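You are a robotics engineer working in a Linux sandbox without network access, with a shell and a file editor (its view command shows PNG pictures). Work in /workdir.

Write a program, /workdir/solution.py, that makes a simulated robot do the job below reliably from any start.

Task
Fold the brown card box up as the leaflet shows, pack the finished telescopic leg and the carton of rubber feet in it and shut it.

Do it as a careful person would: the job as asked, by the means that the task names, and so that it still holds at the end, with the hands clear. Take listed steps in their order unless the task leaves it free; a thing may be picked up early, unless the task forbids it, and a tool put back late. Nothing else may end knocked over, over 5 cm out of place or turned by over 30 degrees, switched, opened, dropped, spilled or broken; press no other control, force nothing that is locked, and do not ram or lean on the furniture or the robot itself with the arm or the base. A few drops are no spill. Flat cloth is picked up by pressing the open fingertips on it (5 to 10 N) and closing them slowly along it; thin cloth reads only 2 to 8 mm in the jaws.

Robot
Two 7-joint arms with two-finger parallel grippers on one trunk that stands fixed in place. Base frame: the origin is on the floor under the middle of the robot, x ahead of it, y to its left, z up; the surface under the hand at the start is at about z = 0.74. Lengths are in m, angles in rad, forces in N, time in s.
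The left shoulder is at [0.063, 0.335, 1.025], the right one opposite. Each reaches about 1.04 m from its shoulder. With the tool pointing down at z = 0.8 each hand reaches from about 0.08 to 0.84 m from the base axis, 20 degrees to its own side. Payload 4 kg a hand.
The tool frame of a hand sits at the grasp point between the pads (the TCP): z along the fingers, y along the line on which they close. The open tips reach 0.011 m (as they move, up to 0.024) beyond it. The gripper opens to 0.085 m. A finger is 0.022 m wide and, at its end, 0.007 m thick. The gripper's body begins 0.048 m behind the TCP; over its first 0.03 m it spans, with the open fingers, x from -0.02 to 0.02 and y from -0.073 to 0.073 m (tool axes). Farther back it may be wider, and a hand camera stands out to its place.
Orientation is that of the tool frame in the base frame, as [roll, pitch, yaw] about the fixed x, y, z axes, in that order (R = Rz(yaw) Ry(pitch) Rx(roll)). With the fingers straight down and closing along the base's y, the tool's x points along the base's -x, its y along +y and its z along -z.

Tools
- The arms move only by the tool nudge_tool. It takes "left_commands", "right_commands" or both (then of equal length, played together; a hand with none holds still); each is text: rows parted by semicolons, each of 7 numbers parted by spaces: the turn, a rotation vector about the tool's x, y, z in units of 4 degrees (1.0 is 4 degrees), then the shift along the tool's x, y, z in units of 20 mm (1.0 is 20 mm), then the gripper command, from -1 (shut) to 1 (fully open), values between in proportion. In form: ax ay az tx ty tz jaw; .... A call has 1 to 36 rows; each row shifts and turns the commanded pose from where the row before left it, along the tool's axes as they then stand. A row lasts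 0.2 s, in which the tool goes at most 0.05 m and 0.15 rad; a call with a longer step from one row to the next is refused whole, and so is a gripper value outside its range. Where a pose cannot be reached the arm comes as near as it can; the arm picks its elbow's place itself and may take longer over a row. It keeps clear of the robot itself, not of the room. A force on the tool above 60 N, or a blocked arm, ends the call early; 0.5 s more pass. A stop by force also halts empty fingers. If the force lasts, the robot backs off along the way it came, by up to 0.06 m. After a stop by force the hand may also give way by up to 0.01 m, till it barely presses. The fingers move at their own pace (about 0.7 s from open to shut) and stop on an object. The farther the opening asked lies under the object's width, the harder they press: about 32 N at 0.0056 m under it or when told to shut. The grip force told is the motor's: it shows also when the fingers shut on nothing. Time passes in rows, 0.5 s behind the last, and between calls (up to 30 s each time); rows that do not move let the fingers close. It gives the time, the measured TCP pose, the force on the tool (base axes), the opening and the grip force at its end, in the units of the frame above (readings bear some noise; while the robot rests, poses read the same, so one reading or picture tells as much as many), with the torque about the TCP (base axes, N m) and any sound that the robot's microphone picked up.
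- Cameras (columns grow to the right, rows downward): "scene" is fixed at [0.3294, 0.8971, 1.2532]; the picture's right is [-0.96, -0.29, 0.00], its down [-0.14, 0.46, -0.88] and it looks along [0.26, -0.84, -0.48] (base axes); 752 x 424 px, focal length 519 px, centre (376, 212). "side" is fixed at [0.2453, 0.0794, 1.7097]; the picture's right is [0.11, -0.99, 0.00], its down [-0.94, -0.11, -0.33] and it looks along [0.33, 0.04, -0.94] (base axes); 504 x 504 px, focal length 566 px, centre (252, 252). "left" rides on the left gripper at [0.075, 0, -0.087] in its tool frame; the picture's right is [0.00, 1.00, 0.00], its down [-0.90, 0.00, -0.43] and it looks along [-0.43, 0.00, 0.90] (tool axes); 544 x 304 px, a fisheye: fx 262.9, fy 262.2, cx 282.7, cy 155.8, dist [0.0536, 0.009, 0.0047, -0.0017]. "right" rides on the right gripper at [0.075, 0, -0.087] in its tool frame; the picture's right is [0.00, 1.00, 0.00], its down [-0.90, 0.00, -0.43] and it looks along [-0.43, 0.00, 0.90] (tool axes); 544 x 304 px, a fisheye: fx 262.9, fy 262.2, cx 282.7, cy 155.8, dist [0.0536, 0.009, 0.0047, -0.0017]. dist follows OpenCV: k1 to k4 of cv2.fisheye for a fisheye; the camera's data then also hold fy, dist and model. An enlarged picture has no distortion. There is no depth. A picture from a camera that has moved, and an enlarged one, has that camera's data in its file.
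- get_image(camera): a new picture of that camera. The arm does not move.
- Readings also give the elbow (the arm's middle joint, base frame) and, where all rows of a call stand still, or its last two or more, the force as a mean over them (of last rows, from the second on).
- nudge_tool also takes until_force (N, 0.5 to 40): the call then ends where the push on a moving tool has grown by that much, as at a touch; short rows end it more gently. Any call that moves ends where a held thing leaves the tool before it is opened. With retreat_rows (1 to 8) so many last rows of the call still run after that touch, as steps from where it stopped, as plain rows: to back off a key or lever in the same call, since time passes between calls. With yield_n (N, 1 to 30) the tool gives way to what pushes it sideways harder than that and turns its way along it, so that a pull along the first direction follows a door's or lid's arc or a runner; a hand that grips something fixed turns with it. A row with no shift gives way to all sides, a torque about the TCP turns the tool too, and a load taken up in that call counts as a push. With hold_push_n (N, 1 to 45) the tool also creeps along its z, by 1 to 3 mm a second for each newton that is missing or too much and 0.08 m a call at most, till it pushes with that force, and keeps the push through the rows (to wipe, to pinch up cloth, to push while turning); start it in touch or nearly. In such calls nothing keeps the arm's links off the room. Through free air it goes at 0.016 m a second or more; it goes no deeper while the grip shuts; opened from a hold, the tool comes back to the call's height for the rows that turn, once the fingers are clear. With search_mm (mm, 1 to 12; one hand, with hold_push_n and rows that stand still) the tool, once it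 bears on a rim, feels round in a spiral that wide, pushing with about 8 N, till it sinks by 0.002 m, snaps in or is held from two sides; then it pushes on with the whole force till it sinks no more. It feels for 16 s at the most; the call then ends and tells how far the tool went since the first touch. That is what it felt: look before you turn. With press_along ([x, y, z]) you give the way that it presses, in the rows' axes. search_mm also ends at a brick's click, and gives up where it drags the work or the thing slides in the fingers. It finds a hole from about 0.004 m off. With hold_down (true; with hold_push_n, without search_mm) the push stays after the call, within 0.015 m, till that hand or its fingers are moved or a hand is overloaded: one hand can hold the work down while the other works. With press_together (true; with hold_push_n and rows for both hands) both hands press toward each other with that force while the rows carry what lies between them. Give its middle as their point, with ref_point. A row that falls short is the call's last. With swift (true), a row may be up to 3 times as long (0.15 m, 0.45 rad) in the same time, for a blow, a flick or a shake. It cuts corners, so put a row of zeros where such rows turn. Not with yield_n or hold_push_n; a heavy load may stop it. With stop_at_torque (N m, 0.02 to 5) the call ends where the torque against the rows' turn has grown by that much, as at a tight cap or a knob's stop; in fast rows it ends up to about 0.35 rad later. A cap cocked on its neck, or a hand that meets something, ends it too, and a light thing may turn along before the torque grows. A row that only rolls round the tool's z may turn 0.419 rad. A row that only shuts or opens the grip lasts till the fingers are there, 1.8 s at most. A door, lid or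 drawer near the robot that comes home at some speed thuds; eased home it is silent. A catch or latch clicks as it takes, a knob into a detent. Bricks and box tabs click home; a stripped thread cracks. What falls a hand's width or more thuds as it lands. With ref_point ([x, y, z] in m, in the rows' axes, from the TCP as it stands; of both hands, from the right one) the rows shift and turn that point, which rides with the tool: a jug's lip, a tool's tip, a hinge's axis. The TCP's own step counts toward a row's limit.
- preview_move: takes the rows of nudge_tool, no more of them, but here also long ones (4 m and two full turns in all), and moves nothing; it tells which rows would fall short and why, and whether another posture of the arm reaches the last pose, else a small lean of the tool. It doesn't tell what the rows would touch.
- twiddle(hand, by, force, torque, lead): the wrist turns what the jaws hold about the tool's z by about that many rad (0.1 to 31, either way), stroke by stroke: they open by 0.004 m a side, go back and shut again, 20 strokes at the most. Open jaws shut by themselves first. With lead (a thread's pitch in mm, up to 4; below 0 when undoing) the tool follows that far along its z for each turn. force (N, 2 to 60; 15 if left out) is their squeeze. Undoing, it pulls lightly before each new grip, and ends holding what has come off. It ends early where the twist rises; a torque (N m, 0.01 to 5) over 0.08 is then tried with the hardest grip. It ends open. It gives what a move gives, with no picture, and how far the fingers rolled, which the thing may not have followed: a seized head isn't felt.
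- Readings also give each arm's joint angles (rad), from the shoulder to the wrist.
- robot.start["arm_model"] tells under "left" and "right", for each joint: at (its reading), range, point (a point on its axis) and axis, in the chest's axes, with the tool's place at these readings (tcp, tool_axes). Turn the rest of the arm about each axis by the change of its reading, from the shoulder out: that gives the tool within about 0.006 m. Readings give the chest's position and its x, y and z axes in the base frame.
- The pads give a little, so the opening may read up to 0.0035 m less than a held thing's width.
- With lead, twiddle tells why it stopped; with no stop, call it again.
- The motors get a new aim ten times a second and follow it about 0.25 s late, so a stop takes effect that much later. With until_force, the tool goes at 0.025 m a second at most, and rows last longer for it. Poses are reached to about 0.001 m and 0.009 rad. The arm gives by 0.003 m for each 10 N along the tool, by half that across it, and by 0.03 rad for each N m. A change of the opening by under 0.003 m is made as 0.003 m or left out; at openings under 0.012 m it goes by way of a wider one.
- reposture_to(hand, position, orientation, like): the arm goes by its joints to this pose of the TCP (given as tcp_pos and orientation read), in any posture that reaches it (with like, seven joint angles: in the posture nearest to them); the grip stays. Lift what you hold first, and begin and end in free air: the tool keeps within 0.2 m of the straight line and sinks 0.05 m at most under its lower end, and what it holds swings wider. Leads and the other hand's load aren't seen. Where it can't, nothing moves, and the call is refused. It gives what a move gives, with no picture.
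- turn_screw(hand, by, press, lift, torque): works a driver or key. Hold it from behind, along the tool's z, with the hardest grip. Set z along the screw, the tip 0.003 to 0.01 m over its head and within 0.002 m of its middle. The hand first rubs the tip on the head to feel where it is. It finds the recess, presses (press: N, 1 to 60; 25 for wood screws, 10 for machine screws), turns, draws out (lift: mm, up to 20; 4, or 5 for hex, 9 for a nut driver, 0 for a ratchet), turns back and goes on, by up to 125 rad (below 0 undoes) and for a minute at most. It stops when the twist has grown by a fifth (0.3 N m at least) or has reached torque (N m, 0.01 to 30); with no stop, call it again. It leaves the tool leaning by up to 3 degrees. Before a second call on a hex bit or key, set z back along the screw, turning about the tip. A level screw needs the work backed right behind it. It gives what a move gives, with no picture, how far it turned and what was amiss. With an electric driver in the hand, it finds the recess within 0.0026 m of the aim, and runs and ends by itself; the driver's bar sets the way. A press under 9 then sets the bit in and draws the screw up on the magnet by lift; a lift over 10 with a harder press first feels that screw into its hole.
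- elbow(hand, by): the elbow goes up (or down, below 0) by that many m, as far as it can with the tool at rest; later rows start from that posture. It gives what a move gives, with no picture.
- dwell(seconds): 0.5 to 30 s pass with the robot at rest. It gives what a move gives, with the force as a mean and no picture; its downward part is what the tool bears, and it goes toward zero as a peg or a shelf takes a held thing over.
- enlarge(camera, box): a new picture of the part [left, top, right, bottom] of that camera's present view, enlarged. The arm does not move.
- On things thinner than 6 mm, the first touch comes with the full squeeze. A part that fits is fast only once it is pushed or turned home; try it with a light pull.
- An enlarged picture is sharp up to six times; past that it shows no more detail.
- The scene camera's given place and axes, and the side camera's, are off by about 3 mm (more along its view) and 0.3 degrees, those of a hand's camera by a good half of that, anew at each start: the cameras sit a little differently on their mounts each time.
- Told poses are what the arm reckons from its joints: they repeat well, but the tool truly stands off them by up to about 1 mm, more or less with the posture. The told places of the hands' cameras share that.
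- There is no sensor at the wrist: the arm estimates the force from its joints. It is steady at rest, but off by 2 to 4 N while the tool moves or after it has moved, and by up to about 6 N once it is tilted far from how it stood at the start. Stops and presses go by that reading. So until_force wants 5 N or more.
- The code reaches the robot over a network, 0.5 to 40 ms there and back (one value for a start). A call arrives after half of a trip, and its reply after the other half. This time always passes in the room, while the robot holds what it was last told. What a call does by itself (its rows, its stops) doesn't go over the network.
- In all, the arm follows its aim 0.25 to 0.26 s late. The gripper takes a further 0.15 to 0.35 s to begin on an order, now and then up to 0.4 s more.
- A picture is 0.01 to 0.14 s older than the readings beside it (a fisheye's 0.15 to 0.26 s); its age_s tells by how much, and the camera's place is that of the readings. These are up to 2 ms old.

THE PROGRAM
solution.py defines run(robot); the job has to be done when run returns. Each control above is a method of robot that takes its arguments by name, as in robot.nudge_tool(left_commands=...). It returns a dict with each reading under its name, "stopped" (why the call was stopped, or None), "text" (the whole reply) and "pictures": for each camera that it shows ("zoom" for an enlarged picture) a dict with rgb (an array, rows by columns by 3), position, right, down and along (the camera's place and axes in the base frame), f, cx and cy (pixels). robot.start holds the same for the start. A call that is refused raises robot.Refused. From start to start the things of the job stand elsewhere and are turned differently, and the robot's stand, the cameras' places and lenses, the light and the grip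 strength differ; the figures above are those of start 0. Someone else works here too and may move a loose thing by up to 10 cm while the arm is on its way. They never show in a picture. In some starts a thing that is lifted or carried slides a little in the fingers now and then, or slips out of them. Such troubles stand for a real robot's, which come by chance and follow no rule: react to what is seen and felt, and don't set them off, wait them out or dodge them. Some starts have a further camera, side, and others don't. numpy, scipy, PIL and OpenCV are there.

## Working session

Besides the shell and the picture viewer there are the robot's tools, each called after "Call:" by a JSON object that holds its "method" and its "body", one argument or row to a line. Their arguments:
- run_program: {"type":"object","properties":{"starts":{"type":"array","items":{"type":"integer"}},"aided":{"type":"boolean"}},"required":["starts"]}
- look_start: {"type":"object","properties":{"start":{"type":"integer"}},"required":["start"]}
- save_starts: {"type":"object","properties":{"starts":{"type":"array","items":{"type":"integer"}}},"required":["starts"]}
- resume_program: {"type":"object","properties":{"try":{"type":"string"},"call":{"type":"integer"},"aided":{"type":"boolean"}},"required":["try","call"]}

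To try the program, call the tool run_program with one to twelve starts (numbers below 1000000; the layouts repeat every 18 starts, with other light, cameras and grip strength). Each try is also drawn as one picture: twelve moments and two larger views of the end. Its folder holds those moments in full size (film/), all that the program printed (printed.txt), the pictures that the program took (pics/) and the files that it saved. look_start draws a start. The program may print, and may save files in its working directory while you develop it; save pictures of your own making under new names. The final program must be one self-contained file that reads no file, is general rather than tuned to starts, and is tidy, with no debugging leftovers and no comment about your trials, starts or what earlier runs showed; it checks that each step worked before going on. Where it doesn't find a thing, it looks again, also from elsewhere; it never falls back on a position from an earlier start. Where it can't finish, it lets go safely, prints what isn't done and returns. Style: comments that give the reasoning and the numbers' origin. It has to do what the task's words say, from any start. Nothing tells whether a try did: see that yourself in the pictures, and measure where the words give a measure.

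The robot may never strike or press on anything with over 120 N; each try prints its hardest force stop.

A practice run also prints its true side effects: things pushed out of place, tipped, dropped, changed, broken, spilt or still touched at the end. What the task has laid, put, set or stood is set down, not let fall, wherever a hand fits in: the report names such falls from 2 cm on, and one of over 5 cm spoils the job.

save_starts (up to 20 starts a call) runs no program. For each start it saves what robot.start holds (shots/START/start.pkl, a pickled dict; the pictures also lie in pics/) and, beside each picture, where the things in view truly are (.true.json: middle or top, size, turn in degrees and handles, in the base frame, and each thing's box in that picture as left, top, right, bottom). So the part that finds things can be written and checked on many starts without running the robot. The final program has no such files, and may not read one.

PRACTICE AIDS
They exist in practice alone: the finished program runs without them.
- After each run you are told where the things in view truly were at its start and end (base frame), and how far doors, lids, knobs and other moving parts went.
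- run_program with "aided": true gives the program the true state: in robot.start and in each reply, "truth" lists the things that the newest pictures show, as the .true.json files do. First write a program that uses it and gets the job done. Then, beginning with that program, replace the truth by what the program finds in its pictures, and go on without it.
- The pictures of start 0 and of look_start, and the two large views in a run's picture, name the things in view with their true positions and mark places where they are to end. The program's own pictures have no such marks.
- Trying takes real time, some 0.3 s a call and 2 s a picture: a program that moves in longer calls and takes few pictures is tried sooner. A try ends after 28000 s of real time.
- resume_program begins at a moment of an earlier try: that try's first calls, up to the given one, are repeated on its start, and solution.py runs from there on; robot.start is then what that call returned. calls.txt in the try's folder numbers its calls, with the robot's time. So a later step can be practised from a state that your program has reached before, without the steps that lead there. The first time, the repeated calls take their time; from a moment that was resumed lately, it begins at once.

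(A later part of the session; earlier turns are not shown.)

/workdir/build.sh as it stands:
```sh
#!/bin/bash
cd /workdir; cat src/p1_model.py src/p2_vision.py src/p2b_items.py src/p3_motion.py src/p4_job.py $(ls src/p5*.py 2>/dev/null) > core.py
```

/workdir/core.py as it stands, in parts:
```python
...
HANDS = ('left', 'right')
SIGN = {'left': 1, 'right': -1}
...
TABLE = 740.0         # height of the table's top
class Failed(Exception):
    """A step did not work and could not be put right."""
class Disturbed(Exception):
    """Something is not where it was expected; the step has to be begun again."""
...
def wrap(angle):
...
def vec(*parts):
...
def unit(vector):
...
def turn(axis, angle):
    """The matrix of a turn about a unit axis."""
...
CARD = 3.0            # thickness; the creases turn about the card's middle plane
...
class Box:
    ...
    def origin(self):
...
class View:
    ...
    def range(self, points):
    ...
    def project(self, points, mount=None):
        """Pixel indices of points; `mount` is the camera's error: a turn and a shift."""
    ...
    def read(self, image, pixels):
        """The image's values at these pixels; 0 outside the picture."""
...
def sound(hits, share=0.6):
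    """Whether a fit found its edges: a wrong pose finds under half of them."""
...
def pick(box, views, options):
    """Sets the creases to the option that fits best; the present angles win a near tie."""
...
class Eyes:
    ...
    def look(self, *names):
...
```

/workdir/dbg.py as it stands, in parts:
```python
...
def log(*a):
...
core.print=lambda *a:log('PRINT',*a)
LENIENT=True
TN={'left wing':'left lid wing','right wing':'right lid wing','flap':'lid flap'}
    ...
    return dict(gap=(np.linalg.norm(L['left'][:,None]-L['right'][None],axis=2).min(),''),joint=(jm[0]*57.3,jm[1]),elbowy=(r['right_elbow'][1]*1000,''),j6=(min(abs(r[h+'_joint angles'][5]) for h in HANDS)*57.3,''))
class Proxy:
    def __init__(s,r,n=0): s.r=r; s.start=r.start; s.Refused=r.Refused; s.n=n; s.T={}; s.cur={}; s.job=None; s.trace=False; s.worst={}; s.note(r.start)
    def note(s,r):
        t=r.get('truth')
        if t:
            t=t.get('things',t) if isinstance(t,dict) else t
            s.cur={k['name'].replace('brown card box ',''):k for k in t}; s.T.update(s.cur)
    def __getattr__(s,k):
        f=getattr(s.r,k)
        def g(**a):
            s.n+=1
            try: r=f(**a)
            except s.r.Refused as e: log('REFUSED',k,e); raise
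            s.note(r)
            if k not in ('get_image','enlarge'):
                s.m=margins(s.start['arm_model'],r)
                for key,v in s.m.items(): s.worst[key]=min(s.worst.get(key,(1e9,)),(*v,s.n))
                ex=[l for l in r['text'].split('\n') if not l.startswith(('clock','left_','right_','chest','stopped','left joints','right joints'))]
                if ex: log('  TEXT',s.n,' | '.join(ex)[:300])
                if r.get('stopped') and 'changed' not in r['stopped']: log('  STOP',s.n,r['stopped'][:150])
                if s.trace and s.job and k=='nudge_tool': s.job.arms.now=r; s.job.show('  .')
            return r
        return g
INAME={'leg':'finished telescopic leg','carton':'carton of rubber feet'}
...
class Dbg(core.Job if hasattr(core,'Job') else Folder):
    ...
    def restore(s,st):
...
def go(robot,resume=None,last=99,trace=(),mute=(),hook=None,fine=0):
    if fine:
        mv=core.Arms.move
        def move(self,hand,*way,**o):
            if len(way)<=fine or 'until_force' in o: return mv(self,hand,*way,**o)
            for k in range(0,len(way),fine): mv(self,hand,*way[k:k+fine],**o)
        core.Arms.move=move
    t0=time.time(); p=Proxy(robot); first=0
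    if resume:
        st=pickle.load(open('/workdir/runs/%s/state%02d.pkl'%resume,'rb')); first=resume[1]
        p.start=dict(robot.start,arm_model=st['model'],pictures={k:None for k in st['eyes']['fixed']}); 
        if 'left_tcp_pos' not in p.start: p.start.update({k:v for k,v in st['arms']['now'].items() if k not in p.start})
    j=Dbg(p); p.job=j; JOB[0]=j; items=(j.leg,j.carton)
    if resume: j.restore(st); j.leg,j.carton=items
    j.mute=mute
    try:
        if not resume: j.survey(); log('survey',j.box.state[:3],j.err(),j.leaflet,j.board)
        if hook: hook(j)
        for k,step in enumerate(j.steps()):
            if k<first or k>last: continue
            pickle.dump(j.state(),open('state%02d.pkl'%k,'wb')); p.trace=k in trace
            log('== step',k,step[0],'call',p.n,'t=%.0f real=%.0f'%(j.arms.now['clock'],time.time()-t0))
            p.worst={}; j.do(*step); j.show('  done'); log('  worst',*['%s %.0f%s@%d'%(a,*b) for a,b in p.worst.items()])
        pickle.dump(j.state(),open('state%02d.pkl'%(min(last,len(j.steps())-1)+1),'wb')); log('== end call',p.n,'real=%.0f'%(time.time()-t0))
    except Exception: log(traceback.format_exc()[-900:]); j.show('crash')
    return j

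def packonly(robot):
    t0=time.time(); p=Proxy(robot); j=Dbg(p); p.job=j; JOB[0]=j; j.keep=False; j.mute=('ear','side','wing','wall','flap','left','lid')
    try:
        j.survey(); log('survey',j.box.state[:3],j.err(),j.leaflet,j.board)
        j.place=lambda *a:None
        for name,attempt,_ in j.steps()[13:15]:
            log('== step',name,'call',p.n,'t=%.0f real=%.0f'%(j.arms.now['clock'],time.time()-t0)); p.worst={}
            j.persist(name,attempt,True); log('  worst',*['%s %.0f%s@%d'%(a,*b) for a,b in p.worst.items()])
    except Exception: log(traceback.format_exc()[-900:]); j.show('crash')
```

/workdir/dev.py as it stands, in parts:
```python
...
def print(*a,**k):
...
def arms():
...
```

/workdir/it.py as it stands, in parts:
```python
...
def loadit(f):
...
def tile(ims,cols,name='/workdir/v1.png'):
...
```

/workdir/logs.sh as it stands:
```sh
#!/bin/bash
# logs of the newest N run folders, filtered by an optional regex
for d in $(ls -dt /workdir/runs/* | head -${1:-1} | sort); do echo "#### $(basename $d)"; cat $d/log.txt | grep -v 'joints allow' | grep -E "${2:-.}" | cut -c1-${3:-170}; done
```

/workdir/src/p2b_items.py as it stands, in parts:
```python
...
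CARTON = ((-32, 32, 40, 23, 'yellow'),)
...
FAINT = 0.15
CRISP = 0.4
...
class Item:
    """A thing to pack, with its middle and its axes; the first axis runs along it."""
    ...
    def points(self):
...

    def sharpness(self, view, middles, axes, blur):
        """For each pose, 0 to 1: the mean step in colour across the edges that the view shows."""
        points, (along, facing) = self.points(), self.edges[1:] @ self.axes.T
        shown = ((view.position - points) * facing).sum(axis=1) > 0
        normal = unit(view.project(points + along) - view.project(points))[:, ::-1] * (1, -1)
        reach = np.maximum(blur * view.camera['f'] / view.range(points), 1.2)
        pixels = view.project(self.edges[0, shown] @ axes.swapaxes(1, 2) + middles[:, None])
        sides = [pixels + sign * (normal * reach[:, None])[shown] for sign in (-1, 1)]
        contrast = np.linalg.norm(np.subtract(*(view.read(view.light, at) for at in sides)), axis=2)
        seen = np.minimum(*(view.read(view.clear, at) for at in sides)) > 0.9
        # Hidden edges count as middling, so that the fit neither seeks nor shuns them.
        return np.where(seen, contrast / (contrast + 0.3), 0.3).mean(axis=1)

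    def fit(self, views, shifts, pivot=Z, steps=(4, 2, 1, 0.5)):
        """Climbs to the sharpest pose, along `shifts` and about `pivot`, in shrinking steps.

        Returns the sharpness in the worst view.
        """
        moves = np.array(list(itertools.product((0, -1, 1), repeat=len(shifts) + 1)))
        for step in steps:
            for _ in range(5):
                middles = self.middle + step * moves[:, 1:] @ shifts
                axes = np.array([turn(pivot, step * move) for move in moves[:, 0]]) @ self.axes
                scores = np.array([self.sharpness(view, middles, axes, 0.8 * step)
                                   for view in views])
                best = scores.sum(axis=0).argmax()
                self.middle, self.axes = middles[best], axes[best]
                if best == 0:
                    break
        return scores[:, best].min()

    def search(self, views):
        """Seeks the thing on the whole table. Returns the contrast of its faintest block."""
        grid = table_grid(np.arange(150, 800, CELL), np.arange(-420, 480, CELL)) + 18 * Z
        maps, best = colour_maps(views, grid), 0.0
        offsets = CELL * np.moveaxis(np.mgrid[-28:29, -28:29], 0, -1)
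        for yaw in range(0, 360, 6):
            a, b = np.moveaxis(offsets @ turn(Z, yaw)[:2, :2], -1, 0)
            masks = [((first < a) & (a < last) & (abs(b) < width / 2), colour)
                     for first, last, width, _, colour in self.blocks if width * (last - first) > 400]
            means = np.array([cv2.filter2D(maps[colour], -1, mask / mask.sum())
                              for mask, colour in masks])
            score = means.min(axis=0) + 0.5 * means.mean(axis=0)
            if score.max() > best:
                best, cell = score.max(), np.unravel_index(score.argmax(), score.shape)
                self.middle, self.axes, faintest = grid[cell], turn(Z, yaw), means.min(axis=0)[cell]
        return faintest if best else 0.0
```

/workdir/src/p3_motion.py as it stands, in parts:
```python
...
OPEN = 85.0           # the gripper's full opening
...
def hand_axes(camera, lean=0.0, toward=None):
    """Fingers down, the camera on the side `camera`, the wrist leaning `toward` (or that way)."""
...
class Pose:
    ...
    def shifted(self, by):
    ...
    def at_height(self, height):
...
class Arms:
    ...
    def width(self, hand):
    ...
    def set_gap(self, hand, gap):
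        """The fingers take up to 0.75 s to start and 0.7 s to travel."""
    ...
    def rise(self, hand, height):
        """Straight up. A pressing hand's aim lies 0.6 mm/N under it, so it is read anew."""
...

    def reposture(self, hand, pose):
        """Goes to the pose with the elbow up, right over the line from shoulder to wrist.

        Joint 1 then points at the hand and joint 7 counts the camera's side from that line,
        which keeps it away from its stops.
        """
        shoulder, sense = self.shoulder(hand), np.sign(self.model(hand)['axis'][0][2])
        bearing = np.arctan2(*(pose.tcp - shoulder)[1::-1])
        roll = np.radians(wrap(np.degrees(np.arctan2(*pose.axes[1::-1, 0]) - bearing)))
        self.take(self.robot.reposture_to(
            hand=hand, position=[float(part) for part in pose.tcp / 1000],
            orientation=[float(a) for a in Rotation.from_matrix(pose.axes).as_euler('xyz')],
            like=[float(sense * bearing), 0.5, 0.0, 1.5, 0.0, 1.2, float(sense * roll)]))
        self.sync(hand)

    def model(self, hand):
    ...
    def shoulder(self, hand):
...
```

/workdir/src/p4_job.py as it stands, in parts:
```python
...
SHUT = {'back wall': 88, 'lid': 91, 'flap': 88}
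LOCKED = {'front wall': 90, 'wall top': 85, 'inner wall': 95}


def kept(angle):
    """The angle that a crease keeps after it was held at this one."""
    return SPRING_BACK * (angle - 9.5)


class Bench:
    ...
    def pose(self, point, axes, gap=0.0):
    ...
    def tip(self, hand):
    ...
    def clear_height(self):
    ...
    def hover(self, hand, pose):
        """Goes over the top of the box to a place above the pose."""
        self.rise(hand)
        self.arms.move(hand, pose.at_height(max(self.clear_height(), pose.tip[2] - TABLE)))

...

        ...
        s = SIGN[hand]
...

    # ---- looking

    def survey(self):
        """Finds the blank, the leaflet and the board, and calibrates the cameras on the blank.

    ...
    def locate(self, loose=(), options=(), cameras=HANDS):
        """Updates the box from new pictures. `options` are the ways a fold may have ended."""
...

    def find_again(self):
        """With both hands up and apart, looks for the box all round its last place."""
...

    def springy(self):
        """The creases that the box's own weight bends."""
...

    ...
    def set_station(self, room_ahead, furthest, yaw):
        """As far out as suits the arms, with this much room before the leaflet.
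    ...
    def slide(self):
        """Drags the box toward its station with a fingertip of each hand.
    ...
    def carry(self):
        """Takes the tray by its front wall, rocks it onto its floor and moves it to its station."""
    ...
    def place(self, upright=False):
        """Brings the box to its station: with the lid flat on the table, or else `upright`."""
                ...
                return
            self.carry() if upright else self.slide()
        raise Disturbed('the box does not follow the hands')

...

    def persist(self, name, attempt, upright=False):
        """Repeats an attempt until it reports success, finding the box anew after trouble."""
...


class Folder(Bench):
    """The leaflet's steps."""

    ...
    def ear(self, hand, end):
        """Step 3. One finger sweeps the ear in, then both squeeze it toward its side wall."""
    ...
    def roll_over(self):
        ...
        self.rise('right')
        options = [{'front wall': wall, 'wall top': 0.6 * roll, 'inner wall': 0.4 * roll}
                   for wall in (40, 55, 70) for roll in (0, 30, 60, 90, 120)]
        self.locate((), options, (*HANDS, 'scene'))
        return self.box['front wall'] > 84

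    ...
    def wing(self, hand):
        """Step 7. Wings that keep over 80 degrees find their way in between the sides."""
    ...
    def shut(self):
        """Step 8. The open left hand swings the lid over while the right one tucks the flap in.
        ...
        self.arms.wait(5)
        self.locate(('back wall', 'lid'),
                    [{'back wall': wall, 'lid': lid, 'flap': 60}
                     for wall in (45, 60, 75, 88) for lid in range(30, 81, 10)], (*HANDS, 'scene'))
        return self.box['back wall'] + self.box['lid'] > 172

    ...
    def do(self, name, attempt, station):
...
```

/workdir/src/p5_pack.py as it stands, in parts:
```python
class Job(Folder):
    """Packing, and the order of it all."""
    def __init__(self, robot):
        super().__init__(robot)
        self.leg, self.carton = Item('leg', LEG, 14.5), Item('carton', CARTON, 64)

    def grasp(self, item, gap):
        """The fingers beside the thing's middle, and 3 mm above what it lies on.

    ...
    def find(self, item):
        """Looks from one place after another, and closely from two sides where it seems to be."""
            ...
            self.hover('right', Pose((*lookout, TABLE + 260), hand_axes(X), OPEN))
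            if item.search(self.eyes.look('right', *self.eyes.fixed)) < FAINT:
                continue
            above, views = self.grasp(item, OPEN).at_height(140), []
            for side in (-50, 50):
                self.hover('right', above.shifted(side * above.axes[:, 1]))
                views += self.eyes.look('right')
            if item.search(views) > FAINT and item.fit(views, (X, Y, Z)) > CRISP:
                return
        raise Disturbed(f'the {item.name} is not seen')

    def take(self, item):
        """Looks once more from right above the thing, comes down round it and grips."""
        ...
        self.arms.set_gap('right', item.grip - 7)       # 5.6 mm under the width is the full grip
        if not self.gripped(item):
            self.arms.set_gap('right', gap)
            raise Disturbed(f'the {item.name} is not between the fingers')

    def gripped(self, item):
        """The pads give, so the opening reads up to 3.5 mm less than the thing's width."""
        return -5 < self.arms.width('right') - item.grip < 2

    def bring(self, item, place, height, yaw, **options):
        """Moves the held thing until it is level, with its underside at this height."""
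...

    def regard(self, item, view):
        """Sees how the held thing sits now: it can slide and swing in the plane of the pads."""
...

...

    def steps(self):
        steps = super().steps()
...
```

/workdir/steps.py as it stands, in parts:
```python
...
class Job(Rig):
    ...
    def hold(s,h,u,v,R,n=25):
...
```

```bash
cd /workdir
python - <<'EOF'
p='/workdir/src/p2b_items.py'; s=open(p).read()
a=s.index('    def sharpness('); b=s.index('    def search(self, views):')
s=s[:a]+'''    def sharpness(self, view, middles, axes, blur):
        """For each pose and edge point, the step in colour there, 0 to 1; nan where hidden."""
        points, (along, facing) = self.points(), self.edges[1:] @ self.axes.T
        shown = ((view.position - points) * facing).sum(axis=1) > 0
        normal = unit(view.project(points + along) - view.project(points))[:, ::-1] * (1, -1)
        reach = np.maximum(blur * view.camera['f'] / view.range(points), 1.2)
        pixels = view.project(self.edges[0, shown] @ axes.swapaxes(1, 2) + middles[:, None])
        sides = [pixels + sign * (normal * reach[:, None])[shown] for sign in (-1, 1)]
        contrast = np.linalg.norm(np.subtract(*(view.read(view.light, at) for at in sides)), axis=2)
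        seen = np.minimum(*(view.read(view.clear, at) for at in sides)) > 0.9
        return np.where(seen, contrast / (contrast + 0.3), np.nan)

    def fit(self, views, shifts, pivots=(Z,), first=(4, 2)):
        """Finds the sharpest pose along the shifts and about the pivots; is it crisp in all views?

        A grid is tried first (its step, and the steps to either side), then ever finer moves.
        """
        for step, span in (first, *[(step, 1) for step in (3, 2, 1, 0.5) for _ in range(3)]):
            count = np.arange(-span, span + 1)
            turns = [Rotation.from_rotvec(np.radians(step) * np.dot(move, pivots)).as_matrix()
                     for move in itertools.product((-1, 0, 1), repeat=len(pivots))]
            moves = np.array(list(itertools.product(count, repeat=len(shifts))))
            middles = np.tile(self.middle + step * moves @ shifts, (len(turns), 1))
            axes = np.repeat(turns @ self.axes, len(moves), axis=0)
            steps = [self.sharpness(view, middles, axes, 0.8 * step) for view in views]
            # Hidden edges count as middling, so that the fit neither seeks nor shuns them.
            best = sum(np.nan_to_num(s, nan=0.3).mean(axis=1) for s in steps).argmax()
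            self.middle, self.axes = middles[best], axes[best]
        return min(np.nansum(s[best]) / max(np.isfinite(s[best]).sum(), 25) for s in steps)

'''+s[b:]
open(p,'w').write(s)

p='/workdir/src/p3_motion.py'; s=open(p).read()
a=s.index("        shoulder, sense = self.shoulder(hand)"); b=s.index("        self.take(self.robot.reposture_to(")
s=s[:a]+"""        bearing, roll = np.radians(self.bearing(hand, pose)) * np.sign(self.model(hand)['axis'][0][2])
"""+s[b:]
s=s.replace("like=[float(sense * bearing), 0.5, 0.0, 1.5, 0.0, 1.2, float(sense * roll)]","like=[float(bearing), 0.5, 0.0, 1.5, 0.0, 1.2, float(roll)]")
s=s.replace('''    def reposture(self''','''    def bearing(self, hand, pose):
        """The direction from the shoulder to the pose, and the camera's side counted from that."""
        bearing, side = (np.degrees(np.arctan2(way[1], way[0]))
                         for way in (pose.tcp - self.shoulder(hand), pose.axes[:, 0]))
        return bearing, wrap(side - bearing)

    def travel(self, hand, pose):
        """Goes through free air, never turning the camera past the shoulder: joint 7 ends there."""
        begin = self.aim[hand]
        roll = self.bearing(hand, pose)[1] - self.bearing(hand, begin)[1]
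        halfway = Pose((begin.tip + pose.tip) / 2, turn(Z, roll / 2) @ begin.axes, pose.gap)
        self.move(hand, *([halfway] if abs(roll) > 130 else []), pose)

    def reposture(self''')
open(p,'w').write(s)

p='/workdir/src/p4_job.py'; s=open(p).read()
s=s.replace("self.arms.move(hand, pose.at_height(max(self.clear_height(), pose.tip[2] - TABLE)))","self.arms.travel(hand, pose.at_height(max(self.clear_height(), pose.tip[2] - TABLE)))")
s=s.replace('''    # ---- looking
''','''    def back_off(self):
        """Loosens any grip and takes both hands up; the one that pins the box goes last."""
        for hand in sorted(HANDS, key=lambda hand: hand in self.arms.pressing):
            if self.arms.width(hand) > 2:
                self.arms.set_gap(hand, min(self.arms.width(hand) + 15, OPEN))
            self.rise(hand)

    # ---- looking
''')
a=s.index("    def find_again(self):"); b=s.index("    def springy(self):")
s=s[:a]+'''    def find_again(self, options):
        """With both hands up and apart, looks for the box all round its last place."""
        self.back_off()
        for height in (200, 280):
            for hand in HANDS:
                s = SIGN[hand]
                self.hover(hand, Pose((self.box.origin[0] + 30, 190 + s * 170, TABLE + height),
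                                      hand_axes(s * Y)))
            views = self.eyes.look(*HANDS, *self.eyes.fixed)
            box = search(self.box, views, self.box.origin, 192, range(0, 360, 10))
            pick(box, views, options)
            if sound(fit(box, views, self.springy())[1], 0.5):
                self.box = box
                return
        raise Failed('the box is lost from sight')

'''+s[b:]
a=s.index("    def persist(self"); b=s.index("class Folder(Bench):")
s=s[:a]+'''    def do(self, name, attempt, station, options):
        """Repeats an attempt until it reports success, finding the box anew after trouble.

        `options` are the states in which a broken-off attempt may have left the creases.
        """
        self.set_station(*station)
        lost = False
        for _ in range(6):
            try:
                if lost:
                    self.find_again(options)
                    lost = False
                if not (self.arms.pressing and self.near(self.station, 25, 10)):
                    self.place(upright=station[2] != 0)
                if attempt():
                    return
                print(f'{name}: not yet as it should be')
            except (Disturbed, self.robot.Refused) as trouble:
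                print(f'{name}: {trouble}')
                lost = True
        raise Failed('six attempts did not work')


'''+s[b:]
s=s.replace("""                return
            self.carry() if upright else self.slide()""","""                return
            self.back_off()
            self.carry() if upright else self.slide()""")
a=s.index("    def steps(self):")
s=s[:a].rstrip()+'\n'
s=s.replace("""        options = [{'front wall': wall, 'wall top': 0.6 * roll, 'inner wall': 0.4 * roll}
                   for wall in (40, 55, 70) for roll in (0, 30, 60, 90, 120)]
        self.locate((), options, (*HANDS, 'scene'))""","""        self.locate((), UNLOCKED, (*HANDS, 'scene'))""")
s=s.replace("""        self.locate(('back wall', 'lid'),
                    [{'back wall': wall, 'lid': lid, 'flap': 60}
                     for wall in (45, 60, 75, 88) for lid in range(30, 81, 10)], (*HANDS, 'scene'))""","""        self.locate(('back wall', 'lid'), AJAR, (*HANDS, 'scene'))""")
s=s.replace("""LOCKED = {'front wall': 90, 'wall top': 85, 'inner wall': 95}
""","""LOCKED = {'front wall': 90, 'wall top': 85, 'inner wall': 95}
# Where the lid and the front wall spring back to if they do not hold.
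AJAR = [{'back wall': wall, 'lid': lid, 'flap': 60}
        for wall in (35, 47, 60, 75, 88) for lid in range(0, 81, 10)]
UNLOCKED = [{'front wall': wall, 'wall top': 0.6 * roll, 'inner wall': 0.4 * roll}
            for wall in (40, 55, 70) for roll in (0, 30, 60, 90, 120)]
""")
open(p,'w').write(s)

p='/workdir/src/p5_pack.py'; s=open(p).read()
s=s.replace("""Item('carton', CARTON, 64)
""","""Item('carton', CARTON, 64)
        self.packed = []
        self.taken_at = None    # the pose in which the right hand took what it holds
""")
s=s.replace("""            if item.search(self.eyes.look('right', *self.eyes.fixed)) < FAINT:
                continue
            above, views = self.grasp(item, OPEN).at_height(140), []
            for side in (-50, 50):
                self.hover('right', above.shifted(side * above.axes[:, 1]))
                views += self.eyes.look('right')
            if item.search(views) > FAINT and item.fit(views, (X, Y, Z)) > CRISP:
                return
""","""            far = self.eyes.look('right', *self.eyes.fixed)
            if item.search(far) < FAINT:
                continue
            above, close = self.grasp(item, OPEN).at_height(140), []
            for side in (-50, 50):
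                self.hover('right', above.shifted(side * above.axes[:, 1]))
                close += self.eyes.look('right')
            # Seen from right above, the carton's top may be all glare; the far views help there.
            for views in (far + close, close):
                if item.search(views) > FAINT and \\
                        item.fit(close, (X, Y, Z), (Z, item.axes[:, 1]), (4, 1)) > CRISP:
                    return
""")
s=s.replace("""            self.arms.set_gap('right', gap)
            raise Disturbed(f'the {item.name} is not between the fingers')

    def gripped(self, item):
        \"\"\"The pads give, so the opening reads up to 3.5 mm less than the thing's width.\"\"\"
        return -5 < self.arms.width('right') - item.grip < 2
""","""            raise Disturbed(f'the {item.name} is not between the fingers')
        self.taken_at, self.arms.holding = self.arms.aim['right'], True
        along = self.taken_at.axes[:, 1]        # the jaws have drawn the thing to their middle
        item.middle = item.middle + along * (along @ (self.taken_at.tip - item.middle))
""")
s=s.replace("        if not self.gripped(item):\n","        if not -5 < self.arms.width('right') - item.grip < 2:       # the pads give up to 3.5 mm\n")
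a=s.index("    def regard(self")
s=s[:a]+'''    def regard_leg(self, view):
        """Corrects for a leg that has slid in the fingers; the box is only 17 mm longer.

        Only the half on the camera's side is used, for the gripper hides most of the other.
        """
        hand, seen = self.arms.aim['right'], copy.copy(self.leg)
        across, along, down = hand.axes.T
        view.clear[:] = True
        view.clear[int(view.project(hand.tip + 14 * across - 10 * down)[1]):] = False
        if seen.fit([view], (across, down), (along / 2,), (2, 12)) > CRISP:
            self.leg.middle = self.leg.middle + across * (across @ (seen.middle - self.leg.middle))

    def stow(self, item):
        """Carries the thing low, lifts it over the wall and sets it down along the box."""
        # The board's rail and the other thing are 32 mm high. Within 210 mm of the box's middle
        # the leg could touch a corner. The walls are under 60 mm, and the leg may sag by 15.
        away = item.middle - self.box.origin
        near = self.box.origin + unit(away) * min(210, np.linalg.norm(away))
        over = 76 if item is self.leg else 68
        self.bring(item, item.middle, max(42, item.middle[2] - TABLE), item.yaw, speed=60)
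        self.bring(item, near, max(42, item.middle[2] - TABLE - 11), self.lay(item)[1], speed=100)
        self.bring(item, near, over, item.yaw, speed=60)
        self.bring(item, self.box.origin, over, item.yaw, speed=100)
        views = self.locate(self.springy(), cameras=('right', 'left', 'scene'))
        if item is self.leg:
            self.regard_leg(views[0])
        spot, yaw = self.lay(item)
        self.bring(item, spot, over, yaw, speed=60)
        self.bring(item, spot, CARD - 10, yaw, until_force=5, speed=25)
        if self.arms.height('right') > 25:
            raise Disturbed(f'the {item.name} has met something above the floor')
        self.arms.holding = False
        self.arms.set_gap('right', min(item.grip + 12, OPEN))
        self.rise('right')

    def lay(self, item):
        """The thing's place and yaw in the box: across it, the leg behind and the carton before."""
        spot = vec(37 if item is self.leg else -9, 0, CARD + item.height / 2)
        return (self.box.origin + self.box.axes @ spot,
                item.yaw + wrap(2 * (self.box.yaw + 90 - item.yaw)) / 2)

    def lies_well(self, item, view):
        """Whether the thing lies on the floor, clear of where the flap and the wings come down."""
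        item.middle, yaw = self.lay(item)
        item.axes = turn(Z, yaw)
        sharp = item.fit([view], (X, Y), first=(3, 5))
        u, v, _ = ((item.points() - self.box.origin) @ self.box.axes).T
        return sharp > CRISP and -46 < u.min() and u.max() < 62 and abs(v).max() < 89

    def pack(self):
        for item in (self.leg, self.carton):
            if item not in self.packed:
                x, y = self.box.origin[:2]
                self.hover('left', Pose((x - 10, y + 250, TABLE + 200), hand_axes(Y)))
                self.find(item)
                self.take(item)
                self.stow(item)
                view = self.locate(self.springy(), cameras=('right', 'left'))[0]
                self.packed = [each for each in (*self.packed, item) if self.lies_well(each, view)]
        return len(self.packed) == 2

    def back_off(self):
        """A thing that is still in the fingers is first set down where it was taken."""
        if self.arms.holding and self.arms.width('right') > self.taken_at.gap + 2:
            self.arms.rise('right', 80)
            self.arms.travel('right', self.taken_at.at_height(80))
            self.arms.move('right', self.taken_at.shifted(-6 * Z), until_force=5, speed=25)
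        self.arms.holding = False
        super().back_off()

    def steps(self):
        """The steps in the leaflet's order, as the arguments of `do`.

        A station is given as the room needed ahead of the box's middle, the greatest x that
        suits the arms, and the yaw.
        """
        def bent(crease, most=90):
            return [{crease: angle} for angle in range(0, most + 1, 10)]

        flat = (305, 470, 0)        # the flap's edge is 289 mm ahead
        lid = (365, 400, 0)         # the left hand and its camera need room behind the flap
        upright = (305, 430, 40)    # turned, so that each hand has its own side of the lid
        return [
            ('right side up', lambda: self.side('right'), flat, bent('right side')),
            ('left side up', lambda: self.side('left'), flat, bent('left side')),
            ('left front ear in', lambda: self.ear('left', 'front'), flat, []),
            ('left back ear in', lambda: self.ear('left', 'back'), flat, []),
            ('right back ear in', lambda: self.ear('right', 'back'), flat, []),
            ('right front ear in', lambda: self.ear('right', 'front'), flat, []),
            ('front wall up', self.front_wall, flat, bent('front wall', 50)),
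            ('inner wall rolled over', self.roll_over, flat, [*UNLOCKED, LOCKED]),
            ('tabs clicked home', self.seat_tabs, flat, []),
            ('back wall up', self.back_wall, lid, bent('floor', 50)),
            ('right wing in', lambda: self.wing('right'), lid, bent('right wing')),
            ('left wing in', lambda: self.wing('left'), lid, bent('left wing')),
            ('flap in', self.flap, lid, bent('flap', 60)),
            ('leg and carton packed', self.pack, upright, []),
            ('lid shut', self.shut, upright, [*AJAR, SHUT]),
        ]


def run(robot):
    job = Job(robot)
    steps = job.steps()
    try:
        job.survey()
        while steps:
            job.do(*steps[0])
            steps.pop(0)
        print('The box is folded, packed and shut.')
    except (Failed, Disturbed, robot.Refused) as trouble:
        print(f'Giving up: {trouble}. Not done: {", ".join(name for name, *_ in steps)}.')
        for _ in range(3):
            try:
                job.back_off()
                return
            except (Disturbed, robot.Refused) as hindrance:
                print(f'Backing off: {hindrance}')
'''
open(p,'w').write(s)
p='/workdir/dbg.py'; s=open(p).read()
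s=s.replace("LENIENT=True","LENIENT=False")
s=s.replace("""        for name,attempt,_ in j.steps()[13:15]:
            log('== step',name,'call',p.n,'t=%.0f real=%.0f'%(j.arms.now['clock'],time.time()-t0)); p.worst={}
            j.persist(name,attempt,True); log""","""        for step in j.steps()[13:14]:
            log('== step',step[0],'call',p.n,'t=%.0f real=%.0f'%(j.arms.now['clock'],time.time()-t0)); p.worst={}
            j.do(*step); log""")
s=s.replace("if resume: j.restore(st); j.leg,j.carton=items","if resume: j.restore(st)").replace("; items=(j.leg,j.carton)","")
s=s.replace("""                if s.trace and s.job""","""                if s.job and s.job.arms.holding and k=='nudge_tool':
                    for nm in INAME.values():
                        t=s.cur.get(nm)
                        if t:
                            R=Rotation.from_euler('xyz',r['right_orientation']).as_matrix(); e=R.T@(np.array(t['centre'])-r['right_tcp_pos'])*1000
                            if np.linalg.norm(e)<45 and (np.linalg.norm(e-getattr(s,'inh',e+9))>2.5 or abs(t['tilt']-getattr(s,'int',0))>2): log('  inhand',s.n,nm[:3],e,'tilt',t['tilt'],'w %.1f'%(1000*r['right_gripper_width'])); s.inh=e; s.int=t['tilt']
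                if s.trace and s.job""")
s=s.replace("class Proxy:\n","class Proxy:\n    inh=np.zeros(3); int=0\n")
open(p,'w').write(s)
EOF
./build.sh; python -c "import dbg"; cat > t_hand.py <<'EOF'
from it import *
import glob,sys,time
fs=sorted(glob.glob('runs/05[5-9]_start*/it*f.pkl'))
for f in fs:
    d,V,it=loadit(f); T=d['true']; t0=time.time()
    if T[2]<785:
        if len(V)==2:
            s=it.fit(V,(X,Y,Z),(Z,it.axes[:,1]),(4,1)); print(f[9:],d['name'],'%.2f'%s,it.middle-T[:3],'%.1f %.1f'%(wrap(2*(it.yaw-T[3]))/2,np.degrees(np.arcsin(it.axes[2,0]))),'%.1fs'%(time.time()-t0))
        continue
    if d['name']!='leg': continue
    v=V[0]; right,dn,al=v.axes; across=unit(-0.90*dn-0.43*al); down=unit(-0.43*dn+0.90*al); along=right
    tcp=v.position-75*across+87*down
    row=v.project(tcp+14*across+14*down)[1]; v.clear[:]=True; v.clear[int(row):]=False
    m0,a0=it.middle.copy(),it.axes.copy(); out=[]; m0=m0+along*(along@(tcp-m0))
    for dx,dz,th in ((0,0,0),(10,0,0),(-10,0,0),(0,-8,0),(0,0,10),(0,0,-10),(15,-5,5)):
        it.middle=m0+dx*across+dz*down; it.axes=turn(along,th)@a0
        s=it.fit(V,(across,down),(along/2,),(2,12)); e=it.middle-T[:3]
        out.append('%2.0f:%3.0f%3.0f'%(100*s,e@across,e@down))
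    print(f[14:-4],d['name'][0],T[4],*out,sep=' |')
EOF
python t_hand.py
```

```text
start1/it026f.pkl leg 0.49 [ 0.5  0.  -2. ] -0.0 -0.5 0.4s
1/it037f |l |0.0 |51: -1  1 |51: -1  1 |51: -1  1 |51: -1  1 |51: -0  1 |47:  0-10 |51: -1  1
start1/it061f.pkl leg 0.48 [ 0.   0.  -1.5] -0.5 -1.0 0.3s
1/it072f |l |0.0 |55: -1  1 |55: -1  1 |55: -1  1 |55: -1  1 |55: -1  1 |53:  0-12 |55: -1  1
start1/it096f.pkl leg 0.47 [ 0.  0. -2.] -0.5 -0.5 0.2s
1/it107f |l |0.0 |53: -1  2 |53: -1  2 |53: -1  2 |53: -1  2 |53: -1  2 |50: -0-10 |53: -1  2
start1/it131f.pkl leg 0.48 [ 0.  -0.5 -1.5] 0.5 -1.0 0.2s
1/it142f |l |0.0 |53: -1  3 |53: -1  3 |54: -1 -1 |53: -1  3 |53: -1  3 |53: -1 -4 |54: -1  2
1/it148f |l |2.0 |55: -0  1 |55: -0  1 |55: -0  1 |55: -0  1 |54: -0  2 |55: -0 -2 |54:  0  4
start1/it172f.pkl leg 0.49 [ 0.   0.5 -1.5] -0.5 -1.0 0.2s
1/it183f |l |0.0 |51: -1  2 |51: -1  2 |51: -1  2 |51: -1  2 |50: -1  3 |51:  1-17 |50: -1  3
start2/it026f.pkl leg 0.57 [ 0.  0. -1.] -0.0 0.5 0.2s
2/it037f |l |0.0 |49: -1  6 |49: -1  6 |49: -1  6 |47: -0  8 |45:  2 11 |45: -0 -6 |49: -1  7
start3/it026f.pkl leg 0.55 [ 0.5  2.  -0.5] 0.0 -1.0 0.3s
start4/it026f.pkl leg 0.54 [ 0.  -0.5 -1. ] 0.0 -1.5 0.3s
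4/it037f |l |0.0 |38:  1 -2 |38:  1 -2 |30:  3 -3 |30:  3 -3 |34:  1  9 |32:  2-10 |37:  1  3
4/it043f |l |2.0 |45:  0 -5 |45:  0 -5 |45:  0 -5 |45:  0 -5 |46:  0  2 |45:  1-12 |47:  0  1
start4/it067f.pkl leg 0.52 [ 0.   1.5 -0.5] -0.5 -1.0 0.3s
4/it078f |l |0.0 |40:  1 -2 |40:  1 -2 |39:  1  1 |40:  1 -2 |33:  2 11 |36:  2-12 |39:  1  2
4/it084f |l |2.0 |48:  0 -1 |48:  0 -1 |48:  0  3 |48:  0 -1 |42:  1  8 |47:  1-11 |48:  0  3
start4/it103f.pkl carton 0.53 [ 0.5 -1.   1. ] 1.0 -2.0 0.1s
```

```bash
cd /workdir; python - <<'EOF'
p='/workdir/src/p5_pack.py'; s=open(p).read()
s=s.replace("""        if seen.fit([view], (across, down), (along / 2,), (2, 12)) > CRISP:
""","""        seen.fit([view], (across, down), (along / 2,), (2, 12))
        if seen.fit([view], (across, along, down), (along / 2,), (1, 1)) > CRISP:
""")
open(p,'w').write(s)
EOF
./build.sh; cat > solution.py <<'EOF'
import sys; sys.path.insert(0,'/workdir')
from dbg import go
def run(robot): go(robot)
EOF
```

```text
(no output)
```

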